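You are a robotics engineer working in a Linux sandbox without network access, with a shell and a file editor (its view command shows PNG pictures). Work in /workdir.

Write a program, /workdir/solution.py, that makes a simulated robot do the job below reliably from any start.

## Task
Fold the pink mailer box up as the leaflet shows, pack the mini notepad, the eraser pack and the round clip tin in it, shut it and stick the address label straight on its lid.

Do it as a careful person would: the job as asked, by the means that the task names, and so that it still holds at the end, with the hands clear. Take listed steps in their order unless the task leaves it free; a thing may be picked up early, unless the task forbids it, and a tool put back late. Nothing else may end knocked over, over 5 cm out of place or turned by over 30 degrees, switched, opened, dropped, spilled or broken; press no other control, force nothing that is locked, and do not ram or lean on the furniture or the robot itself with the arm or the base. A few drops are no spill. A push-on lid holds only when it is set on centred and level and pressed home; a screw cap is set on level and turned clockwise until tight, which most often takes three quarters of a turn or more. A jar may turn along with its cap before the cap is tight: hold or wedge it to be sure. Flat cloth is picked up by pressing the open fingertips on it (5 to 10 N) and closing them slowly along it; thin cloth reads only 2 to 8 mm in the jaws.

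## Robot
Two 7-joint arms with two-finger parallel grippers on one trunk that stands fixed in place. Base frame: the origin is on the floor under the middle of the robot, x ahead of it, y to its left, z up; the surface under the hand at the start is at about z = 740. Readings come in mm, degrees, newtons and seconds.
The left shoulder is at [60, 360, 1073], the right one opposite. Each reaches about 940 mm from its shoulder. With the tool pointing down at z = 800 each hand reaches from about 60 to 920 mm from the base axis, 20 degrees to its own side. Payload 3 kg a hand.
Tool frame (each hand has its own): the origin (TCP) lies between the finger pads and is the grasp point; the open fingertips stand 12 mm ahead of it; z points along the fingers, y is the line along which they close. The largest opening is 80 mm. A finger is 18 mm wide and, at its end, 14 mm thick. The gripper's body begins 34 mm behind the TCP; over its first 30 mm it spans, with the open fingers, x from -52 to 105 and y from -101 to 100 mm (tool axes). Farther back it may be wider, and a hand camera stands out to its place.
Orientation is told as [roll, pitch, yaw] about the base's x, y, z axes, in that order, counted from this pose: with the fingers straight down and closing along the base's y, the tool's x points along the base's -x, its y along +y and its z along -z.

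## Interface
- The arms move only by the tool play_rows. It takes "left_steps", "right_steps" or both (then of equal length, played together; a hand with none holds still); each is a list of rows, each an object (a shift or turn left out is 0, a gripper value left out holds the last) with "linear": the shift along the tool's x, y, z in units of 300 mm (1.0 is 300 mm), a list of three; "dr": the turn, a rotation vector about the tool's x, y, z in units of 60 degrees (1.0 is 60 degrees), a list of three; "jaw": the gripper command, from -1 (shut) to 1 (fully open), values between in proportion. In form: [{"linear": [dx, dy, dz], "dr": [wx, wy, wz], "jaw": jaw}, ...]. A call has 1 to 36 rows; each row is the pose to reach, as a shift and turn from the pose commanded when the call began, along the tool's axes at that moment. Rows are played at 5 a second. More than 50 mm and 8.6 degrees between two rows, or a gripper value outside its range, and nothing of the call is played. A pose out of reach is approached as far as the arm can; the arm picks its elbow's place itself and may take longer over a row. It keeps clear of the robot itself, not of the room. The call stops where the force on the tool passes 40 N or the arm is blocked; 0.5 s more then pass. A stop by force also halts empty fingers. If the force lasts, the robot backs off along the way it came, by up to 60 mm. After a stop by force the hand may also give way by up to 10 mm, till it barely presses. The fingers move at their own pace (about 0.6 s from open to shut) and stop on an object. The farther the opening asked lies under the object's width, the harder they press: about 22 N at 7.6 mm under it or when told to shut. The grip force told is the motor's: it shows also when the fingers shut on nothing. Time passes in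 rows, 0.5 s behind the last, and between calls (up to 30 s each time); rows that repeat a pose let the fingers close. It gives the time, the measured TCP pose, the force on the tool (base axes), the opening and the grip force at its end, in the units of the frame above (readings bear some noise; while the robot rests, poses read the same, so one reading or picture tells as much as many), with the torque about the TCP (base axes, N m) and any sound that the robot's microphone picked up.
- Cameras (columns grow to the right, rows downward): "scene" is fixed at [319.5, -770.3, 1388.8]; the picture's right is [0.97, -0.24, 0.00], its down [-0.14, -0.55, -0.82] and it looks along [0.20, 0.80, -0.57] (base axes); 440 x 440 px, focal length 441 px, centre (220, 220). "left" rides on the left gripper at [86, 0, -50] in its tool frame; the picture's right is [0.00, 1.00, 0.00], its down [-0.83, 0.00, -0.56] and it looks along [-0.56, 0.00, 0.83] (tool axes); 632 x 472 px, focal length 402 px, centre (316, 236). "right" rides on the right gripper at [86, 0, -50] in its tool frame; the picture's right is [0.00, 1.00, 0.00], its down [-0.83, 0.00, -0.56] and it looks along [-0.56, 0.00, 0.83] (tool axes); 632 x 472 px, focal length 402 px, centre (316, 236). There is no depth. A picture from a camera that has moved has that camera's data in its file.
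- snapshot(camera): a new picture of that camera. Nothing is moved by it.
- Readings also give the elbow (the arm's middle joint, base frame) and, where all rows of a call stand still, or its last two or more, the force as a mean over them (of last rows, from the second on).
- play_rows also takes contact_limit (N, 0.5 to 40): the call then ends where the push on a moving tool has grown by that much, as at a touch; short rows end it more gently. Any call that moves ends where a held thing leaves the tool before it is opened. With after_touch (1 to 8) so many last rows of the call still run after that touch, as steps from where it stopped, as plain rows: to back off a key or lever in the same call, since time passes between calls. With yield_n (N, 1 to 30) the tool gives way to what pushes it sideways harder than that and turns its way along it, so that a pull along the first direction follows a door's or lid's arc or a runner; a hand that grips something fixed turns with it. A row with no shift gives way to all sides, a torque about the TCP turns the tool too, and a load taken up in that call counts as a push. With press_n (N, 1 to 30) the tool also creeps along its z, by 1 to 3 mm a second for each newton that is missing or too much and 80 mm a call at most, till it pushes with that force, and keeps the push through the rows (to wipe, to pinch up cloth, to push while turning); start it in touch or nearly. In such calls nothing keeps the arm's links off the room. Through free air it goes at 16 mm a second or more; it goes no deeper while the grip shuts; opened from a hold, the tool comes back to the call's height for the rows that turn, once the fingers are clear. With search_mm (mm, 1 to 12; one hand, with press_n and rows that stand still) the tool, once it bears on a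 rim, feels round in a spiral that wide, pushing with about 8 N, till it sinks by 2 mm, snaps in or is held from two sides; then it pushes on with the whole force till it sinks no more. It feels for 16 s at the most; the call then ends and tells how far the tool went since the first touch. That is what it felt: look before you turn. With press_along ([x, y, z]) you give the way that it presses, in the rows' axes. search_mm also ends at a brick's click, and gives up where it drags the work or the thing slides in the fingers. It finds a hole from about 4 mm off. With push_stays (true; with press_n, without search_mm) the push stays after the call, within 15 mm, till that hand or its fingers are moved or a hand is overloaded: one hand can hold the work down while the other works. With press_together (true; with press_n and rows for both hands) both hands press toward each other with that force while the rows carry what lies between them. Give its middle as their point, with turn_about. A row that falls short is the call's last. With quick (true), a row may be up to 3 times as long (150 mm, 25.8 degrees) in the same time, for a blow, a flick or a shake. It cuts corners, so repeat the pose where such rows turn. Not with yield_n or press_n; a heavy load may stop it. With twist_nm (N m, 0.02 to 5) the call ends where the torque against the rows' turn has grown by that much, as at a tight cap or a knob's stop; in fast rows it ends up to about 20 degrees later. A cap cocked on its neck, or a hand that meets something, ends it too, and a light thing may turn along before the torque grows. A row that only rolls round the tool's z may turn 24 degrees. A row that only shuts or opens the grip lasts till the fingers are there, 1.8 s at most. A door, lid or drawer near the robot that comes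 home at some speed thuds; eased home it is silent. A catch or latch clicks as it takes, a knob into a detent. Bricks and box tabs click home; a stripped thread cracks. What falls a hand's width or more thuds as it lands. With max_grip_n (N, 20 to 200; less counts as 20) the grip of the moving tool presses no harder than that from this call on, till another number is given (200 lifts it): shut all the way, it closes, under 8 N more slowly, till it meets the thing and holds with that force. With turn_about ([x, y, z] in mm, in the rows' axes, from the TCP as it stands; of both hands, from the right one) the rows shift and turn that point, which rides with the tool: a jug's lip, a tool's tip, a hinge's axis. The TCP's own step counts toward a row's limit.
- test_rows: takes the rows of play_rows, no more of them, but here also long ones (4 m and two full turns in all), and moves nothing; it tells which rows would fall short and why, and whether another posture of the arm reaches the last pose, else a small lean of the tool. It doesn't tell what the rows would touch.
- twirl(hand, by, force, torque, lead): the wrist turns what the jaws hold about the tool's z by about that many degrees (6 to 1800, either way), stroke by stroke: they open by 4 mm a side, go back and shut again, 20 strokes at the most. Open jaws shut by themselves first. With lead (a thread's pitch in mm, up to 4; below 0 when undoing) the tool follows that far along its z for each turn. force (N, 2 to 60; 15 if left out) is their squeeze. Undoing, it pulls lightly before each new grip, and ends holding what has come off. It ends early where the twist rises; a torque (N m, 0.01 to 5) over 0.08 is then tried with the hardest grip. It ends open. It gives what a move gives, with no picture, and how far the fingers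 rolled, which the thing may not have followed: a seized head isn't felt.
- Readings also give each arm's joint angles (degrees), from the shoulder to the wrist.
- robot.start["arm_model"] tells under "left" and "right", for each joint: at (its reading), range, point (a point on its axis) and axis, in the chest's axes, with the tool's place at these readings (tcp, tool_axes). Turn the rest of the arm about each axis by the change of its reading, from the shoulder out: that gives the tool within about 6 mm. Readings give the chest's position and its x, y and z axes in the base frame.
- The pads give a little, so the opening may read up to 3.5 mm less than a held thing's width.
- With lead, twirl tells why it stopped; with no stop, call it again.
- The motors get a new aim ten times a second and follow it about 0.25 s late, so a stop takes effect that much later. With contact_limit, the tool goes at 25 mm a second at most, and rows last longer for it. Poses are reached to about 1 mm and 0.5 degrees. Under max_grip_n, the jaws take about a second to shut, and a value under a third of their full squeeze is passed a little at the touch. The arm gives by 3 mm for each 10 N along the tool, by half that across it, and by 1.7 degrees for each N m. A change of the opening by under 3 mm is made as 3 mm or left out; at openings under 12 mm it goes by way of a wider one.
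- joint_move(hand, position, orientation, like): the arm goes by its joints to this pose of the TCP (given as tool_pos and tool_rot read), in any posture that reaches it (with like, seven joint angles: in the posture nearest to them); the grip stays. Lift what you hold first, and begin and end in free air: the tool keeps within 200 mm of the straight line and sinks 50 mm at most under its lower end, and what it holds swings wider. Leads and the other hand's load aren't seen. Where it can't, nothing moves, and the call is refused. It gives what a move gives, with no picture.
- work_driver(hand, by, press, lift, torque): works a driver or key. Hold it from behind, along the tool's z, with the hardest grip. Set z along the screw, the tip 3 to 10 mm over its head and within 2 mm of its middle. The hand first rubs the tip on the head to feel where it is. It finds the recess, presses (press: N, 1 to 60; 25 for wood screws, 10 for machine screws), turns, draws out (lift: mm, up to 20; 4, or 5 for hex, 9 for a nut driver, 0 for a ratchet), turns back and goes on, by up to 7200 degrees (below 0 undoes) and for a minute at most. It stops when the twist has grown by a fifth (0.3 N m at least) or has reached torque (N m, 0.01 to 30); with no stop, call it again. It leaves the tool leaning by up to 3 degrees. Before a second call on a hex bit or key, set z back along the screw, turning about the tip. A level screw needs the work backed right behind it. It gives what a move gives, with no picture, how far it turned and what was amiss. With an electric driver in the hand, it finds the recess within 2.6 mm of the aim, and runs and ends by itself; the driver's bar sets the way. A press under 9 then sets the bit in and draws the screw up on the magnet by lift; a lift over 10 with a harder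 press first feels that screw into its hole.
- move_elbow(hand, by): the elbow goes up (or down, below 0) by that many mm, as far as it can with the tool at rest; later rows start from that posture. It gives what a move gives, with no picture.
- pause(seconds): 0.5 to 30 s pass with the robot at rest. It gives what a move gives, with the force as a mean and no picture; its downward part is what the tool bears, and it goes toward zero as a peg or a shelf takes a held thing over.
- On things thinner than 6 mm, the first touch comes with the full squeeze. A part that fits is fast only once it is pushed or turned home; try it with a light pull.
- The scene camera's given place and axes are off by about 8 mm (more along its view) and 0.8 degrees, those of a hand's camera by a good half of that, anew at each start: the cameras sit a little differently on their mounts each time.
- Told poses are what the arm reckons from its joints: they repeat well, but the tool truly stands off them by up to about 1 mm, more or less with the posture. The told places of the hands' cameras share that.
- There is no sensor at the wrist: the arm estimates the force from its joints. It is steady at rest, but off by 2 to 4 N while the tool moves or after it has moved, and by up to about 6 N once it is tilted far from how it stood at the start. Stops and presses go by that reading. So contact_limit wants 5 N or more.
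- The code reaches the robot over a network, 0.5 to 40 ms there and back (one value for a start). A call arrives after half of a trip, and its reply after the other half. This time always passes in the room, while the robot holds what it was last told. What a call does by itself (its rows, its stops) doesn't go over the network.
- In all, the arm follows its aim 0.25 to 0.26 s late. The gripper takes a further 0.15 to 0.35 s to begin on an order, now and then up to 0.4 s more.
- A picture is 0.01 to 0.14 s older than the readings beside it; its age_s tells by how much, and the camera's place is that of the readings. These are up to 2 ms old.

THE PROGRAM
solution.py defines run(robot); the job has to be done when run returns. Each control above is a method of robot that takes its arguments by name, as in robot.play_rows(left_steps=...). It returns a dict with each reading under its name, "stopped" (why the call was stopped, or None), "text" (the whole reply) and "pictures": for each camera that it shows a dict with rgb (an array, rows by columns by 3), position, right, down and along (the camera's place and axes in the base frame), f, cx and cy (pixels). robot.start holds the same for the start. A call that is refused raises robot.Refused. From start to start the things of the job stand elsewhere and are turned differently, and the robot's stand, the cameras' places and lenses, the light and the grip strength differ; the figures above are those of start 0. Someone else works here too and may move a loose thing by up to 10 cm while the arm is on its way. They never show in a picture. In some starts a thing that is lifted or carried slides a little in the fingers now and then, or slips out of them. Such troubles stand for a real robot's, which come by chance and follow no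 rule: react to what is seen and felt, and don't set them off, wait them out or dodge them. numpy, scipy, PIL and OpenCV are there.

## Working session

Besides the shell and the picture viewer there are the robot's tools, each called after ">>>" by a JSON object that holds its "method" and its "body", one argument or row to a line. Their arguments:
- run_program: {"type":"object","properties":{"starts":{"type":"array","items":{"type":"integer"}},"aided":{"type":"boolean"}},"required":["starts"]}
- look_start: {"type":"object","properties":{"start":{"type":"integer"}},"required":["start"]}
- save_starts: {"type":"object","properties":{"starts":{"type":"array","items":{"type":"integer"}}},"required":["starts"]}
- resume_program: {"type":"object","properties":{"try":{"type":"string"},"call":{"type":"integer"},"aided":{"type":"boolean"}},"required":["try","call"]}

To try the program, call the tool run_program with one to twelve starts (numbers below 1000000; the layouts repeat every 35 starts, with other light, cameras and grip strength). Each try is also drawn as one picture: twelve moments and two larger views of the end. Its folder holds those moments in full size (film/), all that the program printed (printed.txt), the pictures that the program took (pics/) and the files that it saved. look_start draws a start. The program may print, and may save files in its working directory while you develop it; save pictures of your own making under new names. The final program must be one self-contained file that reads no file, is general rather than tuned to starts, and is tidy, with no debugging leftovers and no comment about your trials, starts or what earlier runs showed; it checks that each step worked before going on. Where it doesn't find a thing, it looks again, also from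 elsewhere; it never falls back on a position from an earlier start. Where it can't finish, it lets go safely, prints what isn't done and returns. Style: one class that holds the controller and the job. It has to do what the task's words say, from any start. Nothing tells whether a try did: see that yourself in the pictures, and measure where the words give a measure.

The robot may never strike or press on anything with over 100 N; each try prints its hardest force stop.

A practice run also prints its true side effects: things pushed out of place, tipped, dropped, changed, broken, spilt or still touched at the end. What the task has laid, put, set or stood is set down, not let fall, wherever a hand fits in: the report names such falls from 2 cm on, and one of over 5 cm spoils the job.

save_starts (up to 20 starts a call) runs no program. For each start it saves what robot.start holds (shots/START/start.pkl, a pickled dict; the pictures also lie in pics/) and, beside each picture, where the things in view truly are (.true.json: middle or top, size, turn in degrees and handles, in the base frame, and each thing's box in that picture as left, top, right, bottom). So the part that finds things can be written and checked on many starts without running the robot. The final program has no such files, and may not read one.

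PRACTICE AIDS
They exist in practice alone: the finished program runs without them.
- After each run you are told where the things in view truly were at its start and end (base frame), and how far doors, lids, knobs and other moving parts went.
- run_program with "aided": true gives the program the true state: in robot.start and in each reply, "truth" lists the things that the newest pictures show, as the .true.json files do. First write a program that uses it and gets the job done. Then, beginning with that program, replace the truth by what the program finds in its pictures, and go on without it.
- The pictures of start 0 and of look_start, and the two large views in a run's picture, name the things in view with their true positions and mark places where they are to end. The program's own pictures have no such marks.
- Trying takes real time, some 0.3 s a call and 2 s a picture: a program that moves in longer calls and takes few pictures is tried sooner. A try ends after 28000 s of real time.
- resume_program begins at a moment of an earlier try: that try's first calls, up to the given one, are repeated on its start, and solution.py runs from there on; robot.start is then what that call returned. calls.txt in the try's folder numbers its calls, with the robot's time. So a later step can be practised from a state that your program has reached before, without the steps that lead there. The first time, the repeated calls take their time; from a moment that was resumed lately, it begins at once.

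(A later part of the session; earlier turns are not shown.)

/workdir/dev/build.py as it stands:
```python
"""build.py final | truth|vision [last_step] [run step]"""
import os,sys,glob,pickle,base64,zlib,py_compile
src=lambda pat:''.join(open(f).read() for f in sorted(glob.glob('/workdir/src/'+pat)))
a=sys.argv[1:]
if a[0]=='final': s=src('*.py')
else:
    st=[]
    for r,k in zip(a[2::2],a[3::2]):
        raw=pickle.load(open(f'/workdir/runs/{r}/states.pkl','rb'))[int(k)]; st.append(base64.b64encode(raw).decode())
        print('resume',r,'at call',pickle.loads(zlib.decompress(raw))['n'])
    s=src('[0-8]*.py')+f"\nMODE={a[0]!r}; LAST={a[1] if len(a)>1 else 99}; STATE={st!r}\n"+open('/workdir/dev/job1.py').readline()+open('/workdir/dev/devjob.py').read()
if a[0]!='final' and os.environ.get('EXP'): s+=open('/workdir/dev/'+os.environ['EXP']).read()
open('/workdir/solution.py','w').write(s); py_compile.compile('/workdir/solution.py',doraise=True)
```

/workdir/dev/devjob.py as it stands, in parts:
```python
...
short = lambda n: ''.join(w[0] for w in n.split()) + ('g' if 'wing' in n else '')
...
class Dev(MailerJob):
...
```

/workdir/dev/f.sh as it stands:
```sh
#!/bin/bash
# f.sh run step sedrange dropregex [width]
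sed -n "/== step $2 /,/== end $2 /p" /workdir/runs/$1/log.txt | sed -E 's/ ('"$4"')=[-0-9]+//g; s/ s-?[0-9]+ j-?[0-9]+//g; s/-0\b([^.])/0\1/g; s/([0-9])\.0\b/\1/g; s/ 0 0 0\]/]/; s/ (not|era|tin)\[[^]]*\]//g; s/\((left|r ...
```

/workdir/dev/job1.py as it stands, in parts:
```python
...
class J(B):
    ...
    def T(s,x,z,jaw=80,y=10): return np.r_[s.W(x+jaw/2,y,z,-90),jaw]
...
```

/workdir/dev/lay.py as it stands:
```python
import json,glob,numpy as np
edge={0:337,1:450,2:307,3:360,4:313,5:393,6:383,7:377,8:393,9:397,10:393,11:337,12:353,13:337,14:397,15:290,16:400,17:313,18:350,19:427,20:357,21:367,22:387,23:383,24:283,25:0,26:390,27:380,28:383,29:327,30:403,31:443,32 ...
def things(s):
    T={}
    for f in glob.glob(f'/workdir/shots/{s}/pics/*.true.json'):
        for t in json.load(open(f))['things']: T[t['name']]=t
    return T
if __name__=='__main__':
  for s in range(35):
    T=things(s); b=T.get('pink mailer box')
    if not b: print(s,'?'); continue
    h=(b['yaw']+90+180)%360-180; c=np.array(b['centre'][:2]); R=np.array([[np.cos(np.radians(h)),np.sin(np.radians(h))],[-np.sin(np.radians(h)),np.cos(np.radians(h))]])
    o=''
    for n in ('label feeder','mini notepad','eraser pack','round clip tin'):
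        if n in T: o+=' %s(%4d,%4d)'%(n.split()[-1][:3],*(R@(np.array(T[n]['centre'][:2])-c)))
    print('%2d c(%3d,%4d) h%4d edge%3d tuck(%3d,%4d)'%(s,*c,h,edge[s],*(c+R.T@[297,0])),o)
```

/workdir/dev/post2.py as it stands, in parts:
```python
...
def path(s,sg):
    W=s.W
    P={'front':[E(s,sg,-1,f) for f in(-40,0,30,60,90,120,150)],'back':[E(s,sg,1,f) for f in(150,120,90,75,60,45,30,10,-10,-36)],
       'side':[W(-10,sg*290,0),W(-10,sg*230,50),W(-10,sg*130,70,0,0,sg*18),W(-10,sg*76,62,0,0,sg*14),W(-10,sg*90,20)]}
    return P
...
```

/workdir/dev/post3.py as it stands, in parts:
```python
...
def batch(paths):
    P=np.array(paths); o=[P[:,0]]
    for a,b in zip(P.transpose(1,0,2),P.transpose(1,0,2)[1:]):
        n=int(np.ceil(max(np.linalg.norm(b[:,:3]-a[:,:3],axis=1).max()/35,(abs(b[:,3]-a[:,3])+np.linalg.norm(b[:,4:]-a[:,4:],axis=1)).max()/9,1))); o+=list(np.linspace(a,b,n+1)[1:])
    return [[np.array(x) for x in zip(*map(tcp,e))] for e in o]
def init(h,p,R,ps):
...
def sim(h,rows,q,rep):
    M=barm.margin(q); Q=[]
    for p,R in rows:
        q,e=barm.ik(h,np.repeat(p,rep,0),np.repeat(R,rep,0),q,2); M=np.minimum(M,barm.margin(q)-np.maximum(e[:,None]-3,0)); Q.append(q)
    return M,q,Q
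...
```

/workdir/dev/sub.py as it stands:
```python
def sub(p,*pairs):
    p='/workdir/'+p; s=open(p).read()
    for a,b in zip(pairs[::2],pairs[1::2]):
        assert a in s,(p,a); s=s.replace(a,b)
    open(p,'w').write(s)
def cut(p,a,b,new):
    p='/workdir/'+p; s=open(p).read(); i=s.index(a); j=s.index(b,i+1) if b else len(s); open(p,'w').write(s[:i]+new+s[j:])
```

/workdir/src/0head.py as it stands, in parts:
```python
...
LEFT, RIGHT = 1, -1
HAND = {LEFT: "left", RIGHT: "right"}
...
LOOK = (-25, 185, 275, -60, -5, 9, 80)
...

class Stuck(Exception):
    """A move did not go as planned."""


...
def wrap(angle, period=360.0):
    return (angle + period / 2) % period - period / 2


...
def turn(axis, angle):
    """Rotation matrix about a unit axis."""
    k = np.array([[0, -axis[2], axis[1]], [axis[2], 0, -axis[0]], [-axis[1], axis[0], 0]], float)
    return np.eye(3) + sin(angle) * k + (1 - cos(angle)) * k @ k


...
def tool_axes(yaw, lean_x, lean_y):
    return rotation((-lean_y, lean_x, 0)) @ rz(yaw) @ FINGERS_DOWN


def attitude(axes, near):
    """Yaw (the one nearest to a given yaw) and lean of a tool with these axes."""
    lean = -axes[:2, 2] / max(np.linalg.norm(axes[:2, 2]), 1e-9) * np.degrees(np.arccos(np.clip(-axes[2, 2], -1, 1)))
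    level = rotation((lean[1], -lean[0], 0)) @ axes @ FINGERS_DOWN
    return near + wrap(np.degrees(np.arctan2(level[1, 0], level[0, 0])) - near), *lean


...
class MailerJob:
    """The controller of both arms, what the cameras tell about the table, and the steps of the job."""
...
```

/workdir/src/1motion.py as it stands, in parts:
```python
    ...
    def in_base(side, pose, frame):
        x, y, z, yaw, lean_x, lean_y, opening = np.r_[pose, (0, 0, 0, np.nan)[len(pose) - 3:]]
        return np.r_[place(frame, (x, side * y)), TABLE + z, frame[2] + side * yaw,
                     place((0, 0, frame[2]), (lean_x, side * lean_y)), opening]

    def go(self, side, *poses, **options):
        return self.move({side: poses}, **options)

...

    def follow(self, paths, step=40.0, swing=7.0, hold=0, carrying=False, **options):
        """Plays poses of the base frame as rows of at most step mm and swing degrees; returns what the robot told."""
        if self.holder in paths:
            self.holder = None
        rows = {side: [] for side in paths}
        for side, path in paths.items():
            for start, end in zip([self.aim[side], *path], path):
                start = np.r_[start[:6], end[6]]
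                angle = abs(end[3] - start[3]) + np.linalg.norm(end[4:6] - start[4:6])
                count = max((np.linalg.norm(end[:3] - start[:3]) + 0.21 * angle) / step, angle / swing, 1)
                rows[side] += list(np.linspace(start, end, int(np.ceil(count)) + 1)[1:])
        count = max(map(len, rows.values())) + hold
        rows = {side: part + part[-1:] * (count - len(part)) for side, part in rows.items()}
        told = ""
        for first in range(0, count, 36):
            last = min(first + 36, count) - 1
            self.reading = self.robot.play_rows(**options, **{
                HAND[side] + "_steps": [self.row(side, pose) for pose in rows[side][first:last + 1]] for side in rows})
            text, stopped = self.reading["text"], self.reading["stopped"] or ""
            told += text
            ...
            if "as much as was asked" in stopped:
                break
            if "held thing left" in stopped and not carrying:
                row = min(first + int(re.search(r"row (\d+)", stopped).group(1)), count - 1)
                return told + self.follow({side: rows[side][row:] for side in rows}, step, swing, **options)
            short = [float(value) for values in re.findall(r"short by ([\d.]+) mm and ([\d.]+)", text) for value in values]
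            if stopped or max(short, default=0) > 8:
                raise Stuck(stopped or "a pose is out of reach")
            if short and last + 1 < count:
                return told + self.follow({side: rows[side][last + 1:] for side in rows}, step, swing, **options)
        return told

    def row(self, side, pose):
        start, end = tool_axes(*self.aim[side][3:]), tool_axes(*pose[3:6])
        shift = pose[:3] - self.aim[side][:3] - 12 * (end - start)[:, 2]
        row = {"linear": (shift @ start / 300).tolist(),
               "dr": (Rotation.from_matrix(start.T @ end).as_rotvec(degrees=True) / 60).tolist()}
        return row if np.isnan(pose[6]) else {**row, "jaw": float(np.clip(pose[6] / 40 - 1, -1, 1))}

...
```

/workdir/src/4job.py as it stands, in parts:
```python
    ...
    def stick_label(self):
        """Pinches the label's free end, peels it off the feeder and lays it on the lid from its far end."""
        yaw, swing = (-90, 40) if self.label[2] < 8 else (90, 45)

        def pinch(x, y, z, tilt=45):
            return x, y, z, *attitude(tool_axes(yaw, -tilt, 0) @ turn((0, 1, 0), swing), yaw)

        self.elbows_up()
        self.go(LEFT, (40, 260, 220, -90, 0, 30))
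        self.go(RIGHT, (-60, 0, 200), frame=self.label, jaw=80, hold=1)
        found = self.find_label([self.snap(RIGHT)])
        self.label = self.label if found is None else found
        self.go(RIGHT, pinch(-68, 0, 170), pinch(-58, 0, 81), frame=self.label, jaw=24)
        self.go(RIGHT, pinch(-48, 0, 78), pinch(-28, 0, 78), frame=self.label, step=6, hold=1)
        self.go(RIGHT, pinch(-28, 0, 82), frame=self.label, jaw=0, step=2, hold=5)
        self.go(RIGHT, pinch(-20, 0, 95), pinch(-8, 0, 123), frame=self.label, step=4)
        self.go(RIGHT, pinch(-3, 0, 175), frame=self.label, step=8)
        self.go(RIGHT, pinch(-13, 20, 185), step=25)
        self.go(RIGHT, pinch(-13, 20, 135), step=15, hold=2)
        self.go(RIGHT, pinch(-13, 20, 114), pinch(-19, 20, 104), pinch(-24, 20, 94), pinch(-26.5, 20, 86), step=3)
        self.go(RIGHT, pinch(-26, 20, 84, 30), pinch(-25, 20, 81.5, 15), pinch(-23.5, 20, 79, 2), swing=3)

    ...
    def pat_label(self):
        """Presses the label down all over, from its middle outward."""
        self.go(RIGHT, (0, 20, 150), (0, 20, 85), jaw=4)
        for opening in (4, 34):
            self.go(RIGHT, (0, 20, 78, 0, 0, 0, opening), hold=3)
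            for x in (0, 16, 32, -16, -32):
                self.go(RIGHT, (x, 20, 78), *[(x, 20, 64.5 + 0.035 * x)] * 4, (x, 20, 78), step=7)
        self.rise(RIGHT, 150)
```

```bash
cd /workdir; dev/f.sh 081_start5 18 '1,60p' 'f|b|[lr][fb]e|[lr]wg|[lr](w|r|iw)' 170 | grep -v set_swivel | awk 'NR<7 || /passed|true/ || (NR>12 && NR<32)' | head -36; cat /tmp/dry{5,14,18,24}.txt | cut -c1-700
```

```text
step 18 stick the label on
stick_label:1335 l[41 261 219 -90 0 30] F[2 -1 -1] w80 l=89 t=91 box[552 -97 -3] lab[46 -351 75 21 0]
stick_label:1336 r[-8.9 374 199 -22 0 0] F[1 0 -2] w80 l=89 box[552 -97 -3] lab[46 -351 75 21 0]
stick_label:1339 r[-7.2 370 85 50 -14.4 58] F[2 2 0] w24 box[552 -97 -3] lab[46 -351 75 21 0] row 22  force on the tool passed its limit at 40 N (the readings are from af
back_off:1453 l[41 261 220 -90 0 30] F[1 0 1] w80 l=89 lab[46 -351 75 21 0]
back_off:1454 l[40 261 275 -90 0 30] F[1 -1 -1] w80 l=89 lab[46 -351 75 21 0]
0.84 [551 -95 -3] | true l=89 t=91 box[552 -97 -3] lab[46 -351 75 21 0] | err [-0.8 2.1 0]
stick_label:1339 r[-6.5 373 83 50 -14.2 57] F[2 4 8] w24 l=89 lab[46 -351 75 21 0]
stick_label:1340 r[21 361 78 49 -14.5 58] F[1 1 1] w24 l=89 lab[46 -351 75 21 0]
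stick_label:1341 r[22 362 89 49 -14.9 58] F[0 2 19] w1 l=89 lab[51 -350 84 21 0]
stick_label:1342 r[40 354 123 49 -14.4 58] F[1 2 2] w0 l=89 lab[64 -345 101 21 40]
stick_label:1343 r[44 353 175 49 -14.4 58] F[3 1 0] w0 l=89 lab[65 -345 150 21 49]
stick_label:1344 r[-13.5 19.4 186 71 -35 49] F[1 -1 1] w0 l=89 t=91 lab[8 -18.6 160 0 50]
stick_label:1345 r[-11.9 21 135 70 -35 49] F[1 1 0] w0 l=89 t=91 lab[10.1 -21 109 0 49]
stick_label:1346 r[-25 21 86 70 -35 49] F[2 0 3] w0 l=90 t=90 lab[6 -19.7 80 0 1]
stick_label:1347 r[-16.1 21 89 88 -2.7 45] F[11 1 26] w0 l=91 t=88 lab[2.1 -21 90 0 49]
stick_label:1350 r[-14.7 21 88 88 -2.9 45] F[0 0 8] w0 l=92 t=88 lab[12.1 -21 83 0 4]
stick_label:1352 r[-14.5 21 76 88 -2.6 45] F[3 1 7] w55 l=91 t=88 lab[-2.8 -22 74 -1 0]
stick_label:1353 r[-15.5 22 147 88 -2.8 45] F[2 2 0] w55 l=91 t=88 lab[-2.8 -22 70 -1 2]
measure:1422 l[-27 220 275 -60 -5 9.2] F[0 -1 -2] w80 r[-26 149 276 -60 -5.2 9] F[1 -1 -1] w80 l=91 t=88 lab[-2.8 -22 70 -1 2]
0.74 [547 -96 -3.9] | true l=91 t=88 lab[-2.8 -22 70 -1 2] | err [-4.6 0.5 -0.9]
pat_label:1360 r[0 19.7 85] F[2 0 0] w3 l=91 t=88 lab[-2.8 -22 70 -1 2]
pat_label:1362 r[-0.3 19.9 78] F[1 0 0] w3 l=91 t=88 lab[-2.8 -22 70 -1 2]
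pat_label:1364 r[-0.6 19.8 77] F[2 0 0] w3 l=92 t=88 lab[-2.8 -22 70 -1 2]
pat_label:1364 r[15.6 21 77] F[3 0 -1] w3 l=92 t=88 lab[-2.8 -22 70 -1 2]
pat_label:1364 r[32 20 77] F[3 0 0] w3 l=92 t=88 lab[-2.8 -22 70 -1 2]
pat_label:1364 r[-32 21 69] F[2 0 0] w3 l=92 t=88 lab[-1.8 -22 70 -1 2] row 7  force on the tool passed its limit at 40 N (the readings are from after the stop)
0.77 [552 -96 -4] | true l=91 t=88 lab[-1.8 -22 70 -1 2] | err [0 0.7 -1]
```

```bash
cd /workdir; grep -h "stick_label:13\(39\|4[01]\|2[0-9]\)" runs/079_start{0,25}/log.txt | cut -d' ' -f3- | sed -E 's/ s-?[0-9]+ j-?[0-9]+.*//' | head -12; ls runs/081_start5/pics | grep scene | tail -3; python - <<'EOF'
import cv2,glob
f=sorted(glob.glob('/workdir/runs/081_start5/pics/*scene.png'))
ims=[cv2.resize(cv2.imread(x),(660,660)) for x in f[-2:-1]]
cv2.imwrite('/workdir/view/a.png',cv2.hconcat(ims))
EOF
```

```text
stick_label:1320 l[40 260 221 -90 -0.4 30] F[-1.0 -0 -1.0] w79
stick_label:1321 r[-39 377 200 26 0 -0] F[-1.0 1.0 -0] w80
stick_label:1324 r[-37 376 81 -47 -13.9 -56] F[-0 2.0 1.0] w24
stick_label:1325 r[-9.5 389 78 -47 -13.8 -56] F[1.0 1.0 -0] w23
stick_label:1326 r[-8.1 389 88 -46 -14.3 -56] F[0 2.0 13.0] w1
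stick_label:1327 r[8.3 399 123 -47 -13.8 -56] F[1.0 1.0 -1.0] w0
stick_label:1328 r[13.0 401 175 -47 -13.8 -56] F[-0 2.0 -2.0] w0
stick_label:1329 r[-14.6 19.2 185 -73 -37 -43] F[2.0 2.0 -1.0] w0
stick_label:1339 r[-61 19.5 75 -89 -2.2 -40] F[3.0 1.0 8.0] w56
stick_label:1340 r[-62 20 147 -89 -2.0 -39] F[0 -0 1.0] w56
stick_label:1320 l[40 260 220 -90 0.4 30] F[-1.0 -0 0] w80
stick_label:1321 r[161 350 200 2.2 -0 0] F[-0 -0 -0] w80
970_scene.png
977_scene.json
977_scene.png
```

View /workdir/view/a.png

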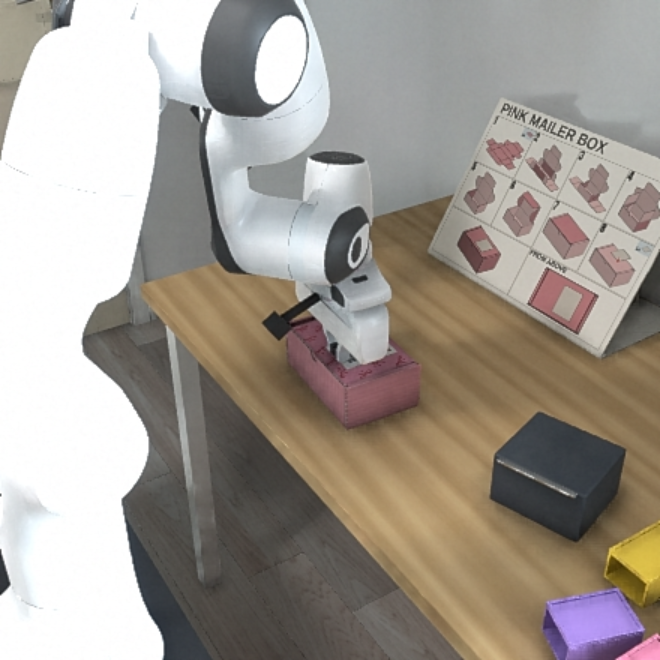

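```bash
cd /workdir; python - <<'EOF'
import sys; sys.path.insert(0,'dev')
from lay import *
print(' '.join('%d:(%d,%d,%d)'%(s,*T['address label']['centre'][:2],(T['address label']['yaw']+270)%360-180) for s in range(35) for T in [things(s)] if 'address label' in T))
EOF
cat /tmp/dry{5,14,18,24}.txt | cut -c1-700; cat dev/lab.py | head -30
```

```text
0:(624,-355,-14) 1:(666,-373,-23) 2:(381,-371,-16) 3:(465,-511,35) 4:(404,-464,26) 5:(580,-450,18) 6:(595,-470,-21) 7:(669,-231,-29) 8:(492,-337,2) 9:(662,-371,-37) 10:(621,-371,19) 11:(592,-417,19) 12:(450,-398,16) 13:(444,-475,-20) 14:(505,-291,-3) 15:(593,-345,29) 16:(490,-463,-32) 17:(571,-378,-23) 18:(567,-299,-38) 19:(723,-440,25) 20:(424,-368,-27) 21:(487,-366,-13) 22:(457,-329,-3) 24:(389,-393,40) 25:(868,-317,16) 26:(541,-384,-14) 27:(471,-381,-19) 28:(506,-353,21) 29:(486,-442,3) 30:(665,-225,-9) 31:(557,-497,14) 32:(534,-371,33) 33:(587,-400,26) 34:(546,-434,4)
5 [675.2 -76.9 156.9] c625,-125,132 c595,-149,112 c565,-161,92 c565,-161,82 c565,-161,77 c565,-161,72 c565,-161,67 c565,-161,62 c525,-125,32 c475,-89,2 park not [700. 290.] park era [800. 240.] >505,19,12 >555,-5,7
  t=1096 
14 [633. -19. 130.] c633,-19,105 c633,-19,85 c613,-19,55 c563,17,25 c513,29,0 c483,17,-15 >593,17,0 park not [500. 350.]
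  t=977 
18 [592.  18.  90.] park era [730. 350.] c562,-18,85 c522,-18,75 c512,-18,70 c492,-18,65 c432,-30,45 c392,-90,15 c442,-78,0 >492,-6,-15 >562,126,-10 >572,18,0
  t=1020 
24 [541.8 -47.8 130.4] c512,-72,105 c512,-72,85 c452,-72,55 c442,-60,50 c392,-24,25 c392,-24,5 >502,-12,0 >542,-36,15 >552,-24,0
  t=988 
from post3 import *
from lay import things
print(np.round(barm.LO),np.round(barm.HI))
L=[]
for s in range(35):
    T=things(s); l=T.get('address label')
    if not l: continue
    h=wrap(l['yaw']+90,180); L.append((*l['centre'][:2],h))
L=np.array(L); print(L.min(0),L.max(0),np.sort(L[:,2]).astype(int))
def run(side,paths):
    rows=batch(paths); q=init(HAND[side],*rows[0],np.zeros(len(paths))); return sim(HAND[side],rows,q,1)[0]
ib=lambda s,p,f:MailerJob.in_base(s,p,np.array(f,float))[:6]
def show(M): return ''.join('.' if m.min()>8 else str(m.argmin()+1) if m.min()<1 else '~' for m in M)
o=np.argsort(L[:,2]); boxes=[(x,y,t) for x in(460,540,620) for y in(-60,0,60) for t in(-12,0,12)]
for y0,sw in((-90,40),(90,40),(90,55),(90,20),(-90,0),(90,0),(-90,-20),(-90,-35),(-90,-50)):
    hand = attitude(tool_axes(y0, -45, 0) @ turn((0, 1, 0), sw), y0)
    A=run(RIGHT,[[ib(RIGHT,p,l) for p in((-60,0,200,0,0,0),(-68,0,170,*hand),(-58,0,81,*hand),(-28,0,78,*hand),(-3,0,175,*hand))]+[ib(RIGHT,p,(540,0,0)) for p in((-13,20,185,*hand),(-26,20,85,*hand))] for l in L[o]])
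    B=run(RIGHT,[[ib(RIGHT,(0,0,200,0,0,0),(560,-350,0)),ib(RIGHT,(0,0,175,*hand),(560,-350,0))]+[ib(RIGHT,p,b) for p in((-13,20,185,*hand),(-26,20,85,*hand),(-80,20,140,*hand))] for b in boxes])
    print(y0,sw,show(A),show(B))
for hand in((-135,30,15),(-135,45,15),(-120,30,15),(-120,35,20)):
    print(hand,show(run(LEFT,[[ib(LEFT,p,b) for p in(LOOK[:6],(80,150,200,*hand),(30,-5,120,*hand),(30,-5,78,*hand))] for b in boxes])))
```

```bash
cd /workdir; cat > dev/lab2.py <<'EOF'
from post3 import *
from lay import things
L=[]
for s in range(35):
    T=things(s); l=T.get('address label')
    if l: L.append((*l['centre'][:2],wrap(l['yaw']+90,180)))
L=np.array(L); print(np.sort(L[:,2]).astype(int))
def run(side,paths):
    rows=batch(paths); q=init(HAND[side],*rows[0],np.zeros(len(paths))); return sim(HAND[side],rows,q,1)[0]
ib=lambda s,p,f:MailerJob.in_base(s,p,np.array(f,float))[:6]
def show(M): return ''.join('.' if m.min()>8 else str(m.argmin()+1) if m.min()<1 else '~' for m in M)
o=np.argsort(L[:,2])
for y0,tl,sw in((-90,45,40),(-90,45,50),(-90,35,40),(-90,45,25),(-90,35,20),(90,45,45),(90,45,30),(90,45,15),(90,45,0),(90,35,30),(90,35,15),(90,35,0),(90,45,-20),(90,35,-25)):
    hand = attitude(tool_axes(y0, -tl, 0) @ turn((0, 1, 0), sw), y0)
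    A=run(RIGHT,[[ib(RIGHT,p,l) for p in((-60,0,200,0,0,0),(-68,0,170,*hand),(-58,0,81,*hand),(-28,0,78,*hand),(-3,0,175,*hand))]+[ib(RIGHT,p,(540,0,0)) for p in((-13,20,185,*hand),(-26,20,85,*hand))] for l in L[o]])
    print('%4d%3d%4d'%(y0,tl,sw),show(A))
EOF
timeout 500 python dev/lab2.py
```

```text
[-38 -37 -32 -29 -27 -23 -23 -21 -20 -19 -16 -14 -14 -13  -9  -3  -3   2   3   4  14  16  16  18  19  19  21  25  26  26  29  33  35  40]
 -90 45  40 ....~...4~4.....~~4..6....66.6.666
 -90 45  50 ....~...~.4.....~.4..4....4..6.~66
 -90 35  40 ....~...~.4.....~~~..4....~..6.~66
 -90 45  25 ....4...4~4..~..446.66.65~66666666
 -90 35  20 ....4...4~4..~..4~6.66.6~.6~666666
  90 45  45 6.664...464..4.~4~...~.......~...~
  90 45  30 7666655566255656645555555555555555
  90 45  15 7767666566265666665554555555555555
  90 45   0 7777777766467676666556655565555555
  90 35  30 76666~5~464.~6~~6~~~~~~~~~~~~~~~~~
  90 35  15 776767656666566116555465~~~.~5.~55
  90 35   0 7777777767677676666556.5~~5.~5~~55
  90 45 -20 7777777777777777776656756766565656
  90 35 -25 7777777777777777776766777767767656
```

```bash
cd /workdir; python - <<'EOF'
import sys; sys.path.insert(0,'dev')
from sub import *
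sub('dev/lab2.py','def run(side,paths):','def run(side,paths,psi):','np.zeros(len(paths))','np.zeros(len(paths))+psi','for l in L[o]])','for l in L[o]],psi)',"(y0,tl,sw),show(A))","(y0,psi,sw),show(A))",
 "[[ib(RIGHT,p,l) for p in((-60","[[ib(RIGHT,LOOK[:6],(560,0,0))]+[ib(RIGHT,p,l) for p in((-60","((-13,20,185,*hand),(-26,20,85,*hand))","((-13,20,185,*hand),(-26,20,85,*hand),(-24,20,79,y0,0,y0/90*sw),(0,20,150,y0,0,y0/90*sw),LOOK[:6])")
cut('dev/lab2.py','for y0,tl,sw in','    hand =','for y0,tl,sw,psi in[(-90,45,sw,psi) for sw in (40,25,10) for psi in(0,30,65,-45)]:\n')
EOF
timeout 500 python dev/lab2.py; grep -n "def init" -A12 dev/post3.py | head -30
```

```text
[-38 -37 -32 -29 -27 -23 -23 -21 -20 -19 -16 -14 -14 -13  -9  -3  -3   2   3   4  14  16  16  18  19  19  21  25  26  26  29  33  35  40]
 -90  0  40 ....~...4~4.....4~~..6....46.6.666
 -90 30  40 ....~...4~4..~..4~6666~66666656655
 -90 65  40 2222222222222222222262222222262656
 -90-45  40 ..3.3~..333~.3.3334~~4.~~44.~2~522
 -90  0  25 ....4...4~4..~..446.66.55~66665666
 -90 30  25 ..~.4...444..~.~466656.36666556555
 -90 65  25 222222222212222222~~64~6~~~.66~666
 -90-45  25 ~.3.33.~4343.3.33333~4.~~.~.~2~522
 -90  0  10 ..~.4...644..6.6666666.55565545664
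 -90 30  10 ..6.4~.66~466~..466677.77656755755
 -90 65  10 2222222~42122222224.64.6~.4~67~657
 -90-45  10 3.3.33.43346.6.633~~.4....~..2..22
17:def init(h,p,R,ps):
18-    s=1 if h=='left' else -1
19-    q=np.tile([0,20,0,110,0,50,0.],(len(p),1)); p0,R0=np.tile([680,360.*s,1000],(len(p),1)),R
20-    q,_=barm.iks(h,p0,R,ps*0,q,20)
21-    for f in np.linspace(0,1,5)[1:]: q,e=barm.iks(h,p0,R,ps*f,q,it=6)
22-    n=q.copy()
23-    for f in np.linspace(0,1,7)[1:]: q,e=barm.iks(h,p0+(p-p0)*f,R,ps+1e-3,q,it=6)
24-    for k in range(25):
25-        n[:,2]=0; p1,Ra,P,A=barm.fk(h,n); J=barm.jac(p1,P,A); J[:,:,2]=0; JT=J.transpose(0,2,1)
26-        d=(JT@np.linalg.solve(J@JT+1e-4*np.eye(6),barm.err(p,R,p1,Ra)[...,None]))[...,0]
27-        n=n+np.degrees(d*np.minimum(1,.3/np.maximum(abs(d).max(1,keepdims=True),1e-9)))
28-    return np.where((ps==0)[:,None],n,q)
29-def sim(h,rows,q,rep):
```

```bash
cd /workdir; sed -i 's/for sw in (40,25,10) for psi in(0,30,65,-45)/for sw in (40,46) for psi in(-1,-12,-20,-30)/' dev/lab2.py; timeout 500 python dev/lab2.py; sed -n '29,50p' dev/post3.py
```

```text
[-38 -37 -32 -29 -27 -23 -23 -21 -20 -19 -16 -14 -14 -13  -9  -3  -3   2   3   4  14  16  16  18  19  19  21  25  26  26  29  33  35  40]
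 -90 -1  40 ....~...~~4.....~~~..6....~6.6.~66
 -90-12  40 3.3.33.33333~3.3333333.33~36353355
 -90-20  40 ~.3.33.33333.3.33333~3.~~63.~5~552
 -90-30  40 ~.3.33.~3333.3.3333354.5~.3.555522
 -90 -1  46 ....~...~.4.....~~~..4....~6.6..66
 -90-12  46 3.3.33.33333~3.3333333.33~36353355
 -90-20  46 ~.3.33.~3333.3.3333333.33~3.353355
 -90-30  46 ~.3.3~.~3333.3.33333~3.~~~3.~5~552
def sim(h,rows,q,rep):
    M=barm.margin(q); Q=[]
    for p,R in rows:
        q,e=barm.ik(h,np.repeat(p,rep,0),np.repeat(R,rep,0),q,2); M=np.minimum(M,barm.margin(q)-np.maximum(e[:,None]-3,0)); Q.append(q)
    return M,q,Q
if __name__=='__main__':
  boxes=eval(sys.argv[1]); psis=np.array(eval(sys.argv[2]),float); groups=eval(sys.argv[3])
  recs=[record(b) for b in boxes]
  for g in groups:
    for s,h in HAND.items():
        paths=[sum((r[k-1][1][s] for k in g),[]) for r in recs]
        if len({len(p) for p in paths})>1: print('ragged',g); continue
        rows=batch(paths); n=len(psis)
        q=init(h,np.repeat(rows[0][0],n,0),np.repeat(rows[0][1],n,0),np.tile(psis,len(boxes)))
        M,q,_=sim(h,rows,q,n); M=M.reshape(len(boxes),n,7); end=barm.swivel(h,barm.fk(h,q)[2]).reshape(-1,n)
        print('%-14s %-22s %s'%(g,recs[0][g[0]-1][0][:22],h[0]),' '.join('%4.0f/%d%s(%d)>%-3.0f'%(max(M[:,k].min(),-99),M[:,k].min(0).argmin()+1,chr(97+M[:,k].min(1).argmin()),(M[:,k].min(1)<4).sum(),np.median(end[:,k])) for k in range(n)))
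```

```bash
cd /workdir; cat > dev/lab3.py <<'EOF'
exec(open('dev/lab2.py').read().split('for y0,tl')[0])
K=L[o][-12:]; print(K.T.astype(int))
for y0,tl,sw in((-90,45,40),(-90,45,50),(-90,45,55),(-90,40,55),(-90,38,60)):
    hand = attitude(tool_axes(y0, -tl, 0) @ turn((0, 1, 0), sw), y0)
    for P in (((-60,0,110,*hand),(-58,0,81,*hand),(-28,0,78,*hand),(-8,0,123,*hand)),((-8,0,123,*hand),(-3,0,175,*hand))):
        A=run(RIGHT,[[ib(RIGHT,p,l) for p in P] for l in K],0)
        print('%4d%3d%4d'%(y0,tl,sw),' '.join('%3.0f/%d'%(m.min(),m.argmin()+1) for m in A))
EOF
timeout 500 python dev/lab3.py | tail -13
```

```text
[[ 868  580  592  621  506  723  587  404  593  534  465  389]
 [-317 -450 -417 -371 -353 -440 -400 -464 -345 -371 -511 -393]
 [  16   18   19   19   21   25   26   26   29   33   35   40]]
 -90 45  40  48/2  14/5  19/5  28/5   9/4  12/5  10/5 -17/5  15/5   2/5 -37/5 -24/5
 -90 45  40  50/2  22/5  27/5  36/5  16/4  23/5  18/5  -5/5  23/5  10/5 -28/5 -10/5
 -90 45  50  46/2  22/4  24/4  29/4  10/4  25/5  22/4  -7/4  23/4  12/4 -21/5 -12/4
 -90 45  50  48/2  29/4  30/4  36/4  16/4  34/5  29/4  -2/4  30/4  19/4 -11/5  -7/4
 -90 45  55  44/2  22/4  24/4  30/4  11/4  30/5  22/4  -8/4  23/4  12/4 -14/5 -13/4
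 -90 45  55  46/2  29/4  31/4  36/4  17/4  38/5  28/4  -3/4  30/4  18/4  -4/5  -8/4
 -90 40  55  44/2  23/4  25/4  30/4  12/4  34/5  23/4  -7/4  24/4  13/4 -10/5 -12/4
 -90 40  55  46/2  29/4  31/4  37/4  18/4  43/5  29/4  -2/4  31/4  19/4   0/5  -8/4
 -90 38  60  42/2  24/4  26/4  32/4  14/4  40/5  24/4  -6/4  25/4  14/4  -2/5 -11/4
 -90 38  60  43/2  30/4  32/4  39/4  19/4  47/5  30/4  -2/4  31/4  19/4   8/5  -8/4
```

```bash
cd /workdir; cat dev/e2.py | head -20; grep -h "short by\|test_rows" runs/080_start24/printed.txt | head -3 | cut -c1-300; sed -n '/def find_label/,/def map_table/p' src/2vision.py
```

```text
def work(s):
    s.box=np.array([450.,0,0]); s.go(LEFT,LOOK); s.go(RIGHT,np.add(LOOK,(0,90,0,0,0,0,0)),hold=2)
    def fork(angle, lean, radius, gap, rise=0.0, out=0.0):
        x, z = (-56.5, 2 + rise) + radius * unit(180 - angle) + 1.5 * unit(90 - angle) - gap / 2 * unit(lean) + out * unit(90 + lean)
        return x, -30, z, -90, -lean, 0
    P=[fork(0,30,6,76,out=130),fork(0,30,6,76,out=50),fork(0,30,6,76,3),fork(0,30,6,56,-6),fork(30,0,6,56,-6),fork(60,-30,6,56,-6),fork(30,0,6,66,4,100),
       fork(23,35,27,30,out=130),fork(23,35,27,30),fork(55,35,27,3),fork(90,0,27,3),fork(122,-32,27,3),fork(85,5,27,3,out=100)]
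    for t in(-14,0,14):
      for x in(365,380,395,410,430):
        o=[]
        for y in range(-180,21,25):
            r=s.robot.test_rows(left_steps=[s.row(LEFT,s.in_base(LEFT,p,np.array([x,y,t],float))) for p in P])
            m=re.findall(r"row (\d+): ([^;]*); short by ([\d.]+) mm and ([\d.]+)",r['text'])
            m=max(m,key=lambda a:float(a[2])+float(a[3]),default=None)
            o.append('%7s'%('.' if not m else '%s%s%.0f'%(m[0],'B' if 'body' in m[1] else 'J' if 'joint' in m[1] else 'x',float(m[2])+float(m[3]))))
            if m and t==0 and x==365 and y in(-180,20): print(r['text'][:300])
        print('%3d %d'%(t,x),*o)
Dev.work=work
left hand would fall short: row 1, 3, 4, 5, 6, 7, 8, 9, 12, 13 (row 1: the arm would meet the other arm; short by 17.0 mm and 1.0 degrees; another posture of the arm reaches the last pose)
left hand would fall short: row 3, 4, 5, 9 (row 3: the arm would meet the robot's body; short by 26.0 mm and 0.0 degrees; another posture of the arm reaches the last pose)
    def find_label(self, views, height=75.0):
        """The pose of the label; on the feeder its heading points from the free end into the feeder."""
        found = []
        for view in views:
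            bright = np.percentile(view["light"][self.pixels_of(view, "wood") | self.pixels_of(view, "card")], 60)
            paper = ~self.pixels_of(view, "wood") & (abs(view["pink"]) < 0.3 * view["light"])
            for gain in (1.1, 1.35):
                for outline in self.patches(view, paper & (view["light"] > gain * bright), height, 64 * 80):
                    middle, sides, angle = cv2.minAreaRect(outline)
                    angle += 90 * (sides[1] > sides[0])
                    misfit = abs(np.sort(sides) - (64, 80)).max()
                    ends = np.array([place(np.r_[middle, angle + flip], rectangle(55, 85, -35, 35)) for flip in (0, 180)])
                    light = self.sample(view["light"], self.project(view, np.insert(ends, 2, TABLE + height, 2)), 255)
                    if misfit < 7:
                        distance = np.linalg.norm(self.camera(view)[0] - [*middle, TABLE + height])
                        found.append((misfit + distance / 100, *middle, wrap(angle + 180 * light.mean(1).argmin())))
        return np.array(min(found)[1:]) if found else None

    def map_table(self, views):
```

```bash
cd /workdir; python - <<'EOF'
import sys; sys.path.insert(0,'dev')
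from sub import *
cut('src/1motion.py','    def follow(self','        count = max(map(len','''    def interpolate(self, side, path, step, swing):
        """The poses that lead through those of a path in steps of at most step mm and swing degrees."""
        poses = []
        for start, end in zip([self.aim[side], *path], path):
            start = np.r_[start[:6], end[6]]
            angle = abs(end[3] - start[3]) + np.linalg.norm(end[4:6] - start[4:6])
            count = max((np.linalg.norm(end[:3] - start[:3]) + 0.21 * angle) / step, angle / swing, 1)
            poses += list(np.linspace(start, end, int(np.ceil(count)) + 1)[1:])
        return poses

    def can_reach(self, side, poses, frame):
        poses = self.interpolate(side, [self.in_base(side, pose, frame) for pose in poses], 60, 15)
        reply = self.robot.test_rows(**{HAND[side] + "_steps": [self.row(side, pose) for pose in poses]})
        return shortfall(reply["text"]) < 3

    def follow(self, paths, step=40.0, swing=7.0, hold=0, carrying=False, **options):
        """Plays poses of the base frame and returns what the robot told."""
        if self.holder in paths:
            self.holder = None
        rows = {side: self.interpolate(side, path, step, swing) for side, path in paths.items()}
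''')
sub('src/1motion.py','''            short = [float(value) for values in re.findall(r"short by ([\\d.]+) mm and ([\\d.]+)", text) for value in values]
            if stopped or max(short, default=0) > 8:''','''            if stopped or shortfall(text) > 8:''','if short and last + 1','if shortfall(text) and last + 1')
sub('src/0head.py','class Stuck','''def shortfall(text):
    """The most millimetres or degrees by which a reply says that a row falls short."""
    return max(map(float, sum(re.findall(r"short by ([\\d.]+) mm and ([\\d.]+)", text), ())), default=0)


class Stuck''')
sub('src/4job.py','''        yaw, swing = (-90, 40) if self.label[2] < 8 else (90, 45)

''','','''        self.go(RIGHT, pinch(-68, 0, 170), pinch(-58, 0, 81), frame=self.label, jaw=24)
        self.go(RIGHT, pinch(-48, 0, 78),''','''        for yaw, swing in ((-90, 41), (-90, 51), (90, 45))[int(self.label[2] > 15):]:
            if self.can_reach(RIGHT, [pinch(-68, 0, 170), pinch(-58, 0, 78), pinch(-28, 0, 78)], self.label):
                break
        self.go(RIGHT, pinch(-68, 0, 170), pinch(-63, 0, 125), frame=self.label, jaw=24)
        self.go(RIGHT, pinch(-58, 0, 81), frame=self.label, step=8)
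        self.go(RIGHT, pinch(-48, 0, 78),''','''                self.go(RIGHT, (x, 20, 78), *[(x, 20, 64.5 + 0.035 * x)] * 4, (x, 20, 78), step=7)
''','''                self.go(RIGHT, (x, 20, 77), *[(x, 20, z + 0.035 * x) for z in (74, 71, 68, 65, 64.5, 64.5, 64.5, 77)])
''')
EOF
grep -n "^class Stuck" -B12 src/0head.py | head -30
cat > dev/e3.py <<'EOF'
_p=Dev.press_ridge_home
def prh(s,side,o):
    if s.tries>1: _p(s,side,o)
Dev.press_ridge_home=prh
EOF
EXP=e3.py python dev/build.py vision -3 081_start13 8 081_start9 8
```

```text
59-                      (75, -6, -24, 17, 39, 42, 90), (90, 10, -25, 13, 41, 42, 90), (110, 11, -18, 5, 44, 43, 87),
60-                      (130, 3, -21, 2, 42, 39, 82), (160, -8, -30, 2, 40, 38, 76)])}
61-
62-# Where each thing goes in the box (x, y), and how it is held: turn against its long side, offset and lean of the hand.
63-PACKING = {"notepad": (0, 33, 0, 0, 0), "eraser pack": (26, -28, 90, 14, 8), "tin": (-22, -30, 0, 0, 0)}
64-
65-
66-def shortfall(text):
67-    """The most millimetres or degrees by which a reply says that a row falls short."""
68-    return max(map(float, sum(re.findall(r"short by ([\d.]+) mm and ([\d.]+)", text), ())), default=0)
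69-
70-
71:class Stuck(Exception):
resume 081_start13 at call 178
resume 081_start9 at call 199
```

>>> {"method": "resume_program", "body": {
  "try": "081_start13",
  "call": 178,
  "aided": true
}}

```text
start 13: the program ran to its end; ended at 866 s after 216 calls; force stops 1, the hardest at 44 N; side effects: none; picture: runs/084_start13/film.png
truly, at the start (base frame, mm): pink mailer box middle [487.0, -73.0, 741.0], turned -109.0 degrees; mini notepad middle [689.0, 95.0, 748.0], turned -141.0 degrees; pink mailer box inside top [491.0, -74.0, 743.0], turned -109.0 degrees; eraser pack middle [711.0, 227.0, 748.0], turned 167.0 degrees; round clip tin middle [424.0, 213.0, 748.0], turned -21.0 degrees; address label middle [444.0, -475.0, 815.0], turned -110.0 degrees; pink mailer box left inner wall middle [552.0, 120.0, 741.0], turned to 0.0 degrees (shut 90.0, open 0.0); pink mailer box left wall top middle [540.0, 84.0, 741.0], turned to 0.0 degrees (shut 90.0, open 0.0); pink mailer box right inner wall middle [421.0, -265.0, 741.0], turned to 0.0 degrees (shut 90.0, open 0.0); pink mailer box right back ear middle [535.0, -211.0, 741.0], turned to 0.0 degrees (shut 90.0, open 0.0); pink mailer box right wall top middle [433.0, -230.0, 741.0], turned to 0.0 degrees (shut 90.0, open 0.0); pink mailer box right outer wall middle [446.0, -194.0, 741.0], turned to -0.0 degrees (shut 90.0, open 0.0); pink mailer box left outer wall middle [528.0, 48.0, 741.0], turned to -0.0 degrees (shut 90.0, open 0.0); label feeder middle [485.0, -490.0, 777.0], turned -110.0 degrees; pink mailer box right lid wing middle [623.0, -233.0, 741.0], turned to 0.0 degrees (shut 90.0, open 0.0); pink mailer box left front ear middle [439.0, 65.0, 741.0],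 turned to -0.0 degrees (shut 90.0, open 0.0)
truly, at the end (base frame, mm): pink mailer box middle [545.0, -20.0, 741.0], turned -86.0 degrees; mini notepad middle [809.0, 250.0, 748.0], turned -141.0 degrees; pink mailer box inside top [549.0, -19.0, 743.0], turned -86.0 degrees; eraser pack middle [711.0, 227.0, 748.0], turned 167.0 degrees; round clip tin middle [401.0, 211.0, 748.0], turned -22.0 degrees; address label middle [444.0, -475.0, 815.0], turned -110.0 degrees; pink mailer box right lid wing middle [604.0, -123.0, 865.0], turned to -0.7 degrees (shut 90.0, open 0.0); pink mailer box left lid wing middle [590.0, 91.0, 865.0], turned to -1.2 degrees (shut 90.0, open 0.0); pink mailer box tuck flap middle [589.0, -17.0, 951.0], turned to 0.8 degrees (shut 90.0, open 0.0); pink mailer box right wall top middle [551.0, -110.0, 811.0], turned to 88.5 degrees (shut 90.0, open 0.0); pink mailer box left wall top middle [538.0, 70.0, 811.0], turned to 87.9 degrees (shut 90.0, open 0.0); pink mailer box lid middle [597.0, -16.0, 865.0], turned to 5.5 degrees (shut 90.0, open 0.0); pink mailer box right outer wall middle [551.0, -113.0, 776.0], turned to 89.6 degrees (shut 90.0, open 0.0); pink mailer box left outer wall middle [538.0, 74.0, 776.0], turned to 89.6 degrees (shut 90.0, open 0.0); pink mailer box right inner wall middle [551.0, -106.0, 777.0], turned to 90.9 degrees (shut 90.0, open 0.0); pink mailer box left inner wall middle [539.0, 67.0, 777.0], turned to 91.4 degrees (shut 90.0, open 0.0)
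truly, parts that move: pink mailer box left inner wall turns from 90 (shut) to 0 (open) degrees: 0 at the start, 0 to 140.1 on the way, 91.4 at the end; pink mailer box left wall top turns from 90 (shut) to 0 (open) degrees: 0 at the start, 0 to 89 on the way, 87.9 at the end; pink mailer box right inner wall turns from 90 (shut) to 0 (open) degrees: 0 at the start, 0 to 139.8 on the way, 90.9 at the end; pink mailer box right back ear turns from 90 (shut) to 0 (open) degrees: 0 at the start, 0 to 119.4 on the way, 89.5 at the end; pink mailer box right wall top turns from 90 (shut) to 0 (open) degrees: 0 at the start, 0 to 89.7 on the way, 88.5 at the end; pink mailer box right outer wall turns from 90 (shut) to 0 (open) degrees: -0 at the start, -0 to 90.4 on the way, 89.6 at the end; pink mailer box left outer wall turns from 90 (shut) to 0 (open) degrees: -0 at the start, -0.1 to 90.5 on the way, 89.6 at the end; pink mailer box right lid wing turns from 90 (shut) to 0 (open) degrees: 0 at the start, -0.8 to 0.2 on the way, -0.7 at the end
  ! fold_side_wall 1242 row 12 (right hand): the force on the tool passed its limit at 44 N (the readings are from after the stop)
fold the right wall: stopped in row 12 (right hand): the force on the tool passed its limit at 44 N (the readings are from after the stop); the commanded pose is now the measured one
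  step 8 fold the right wall tries 3
  ! press_ridge_home 1265 row 4 (left hand): the held thing left the tool
  step 11 fold the left wall tries 2
Not done: (dev stop)
end t=863 step 12
```

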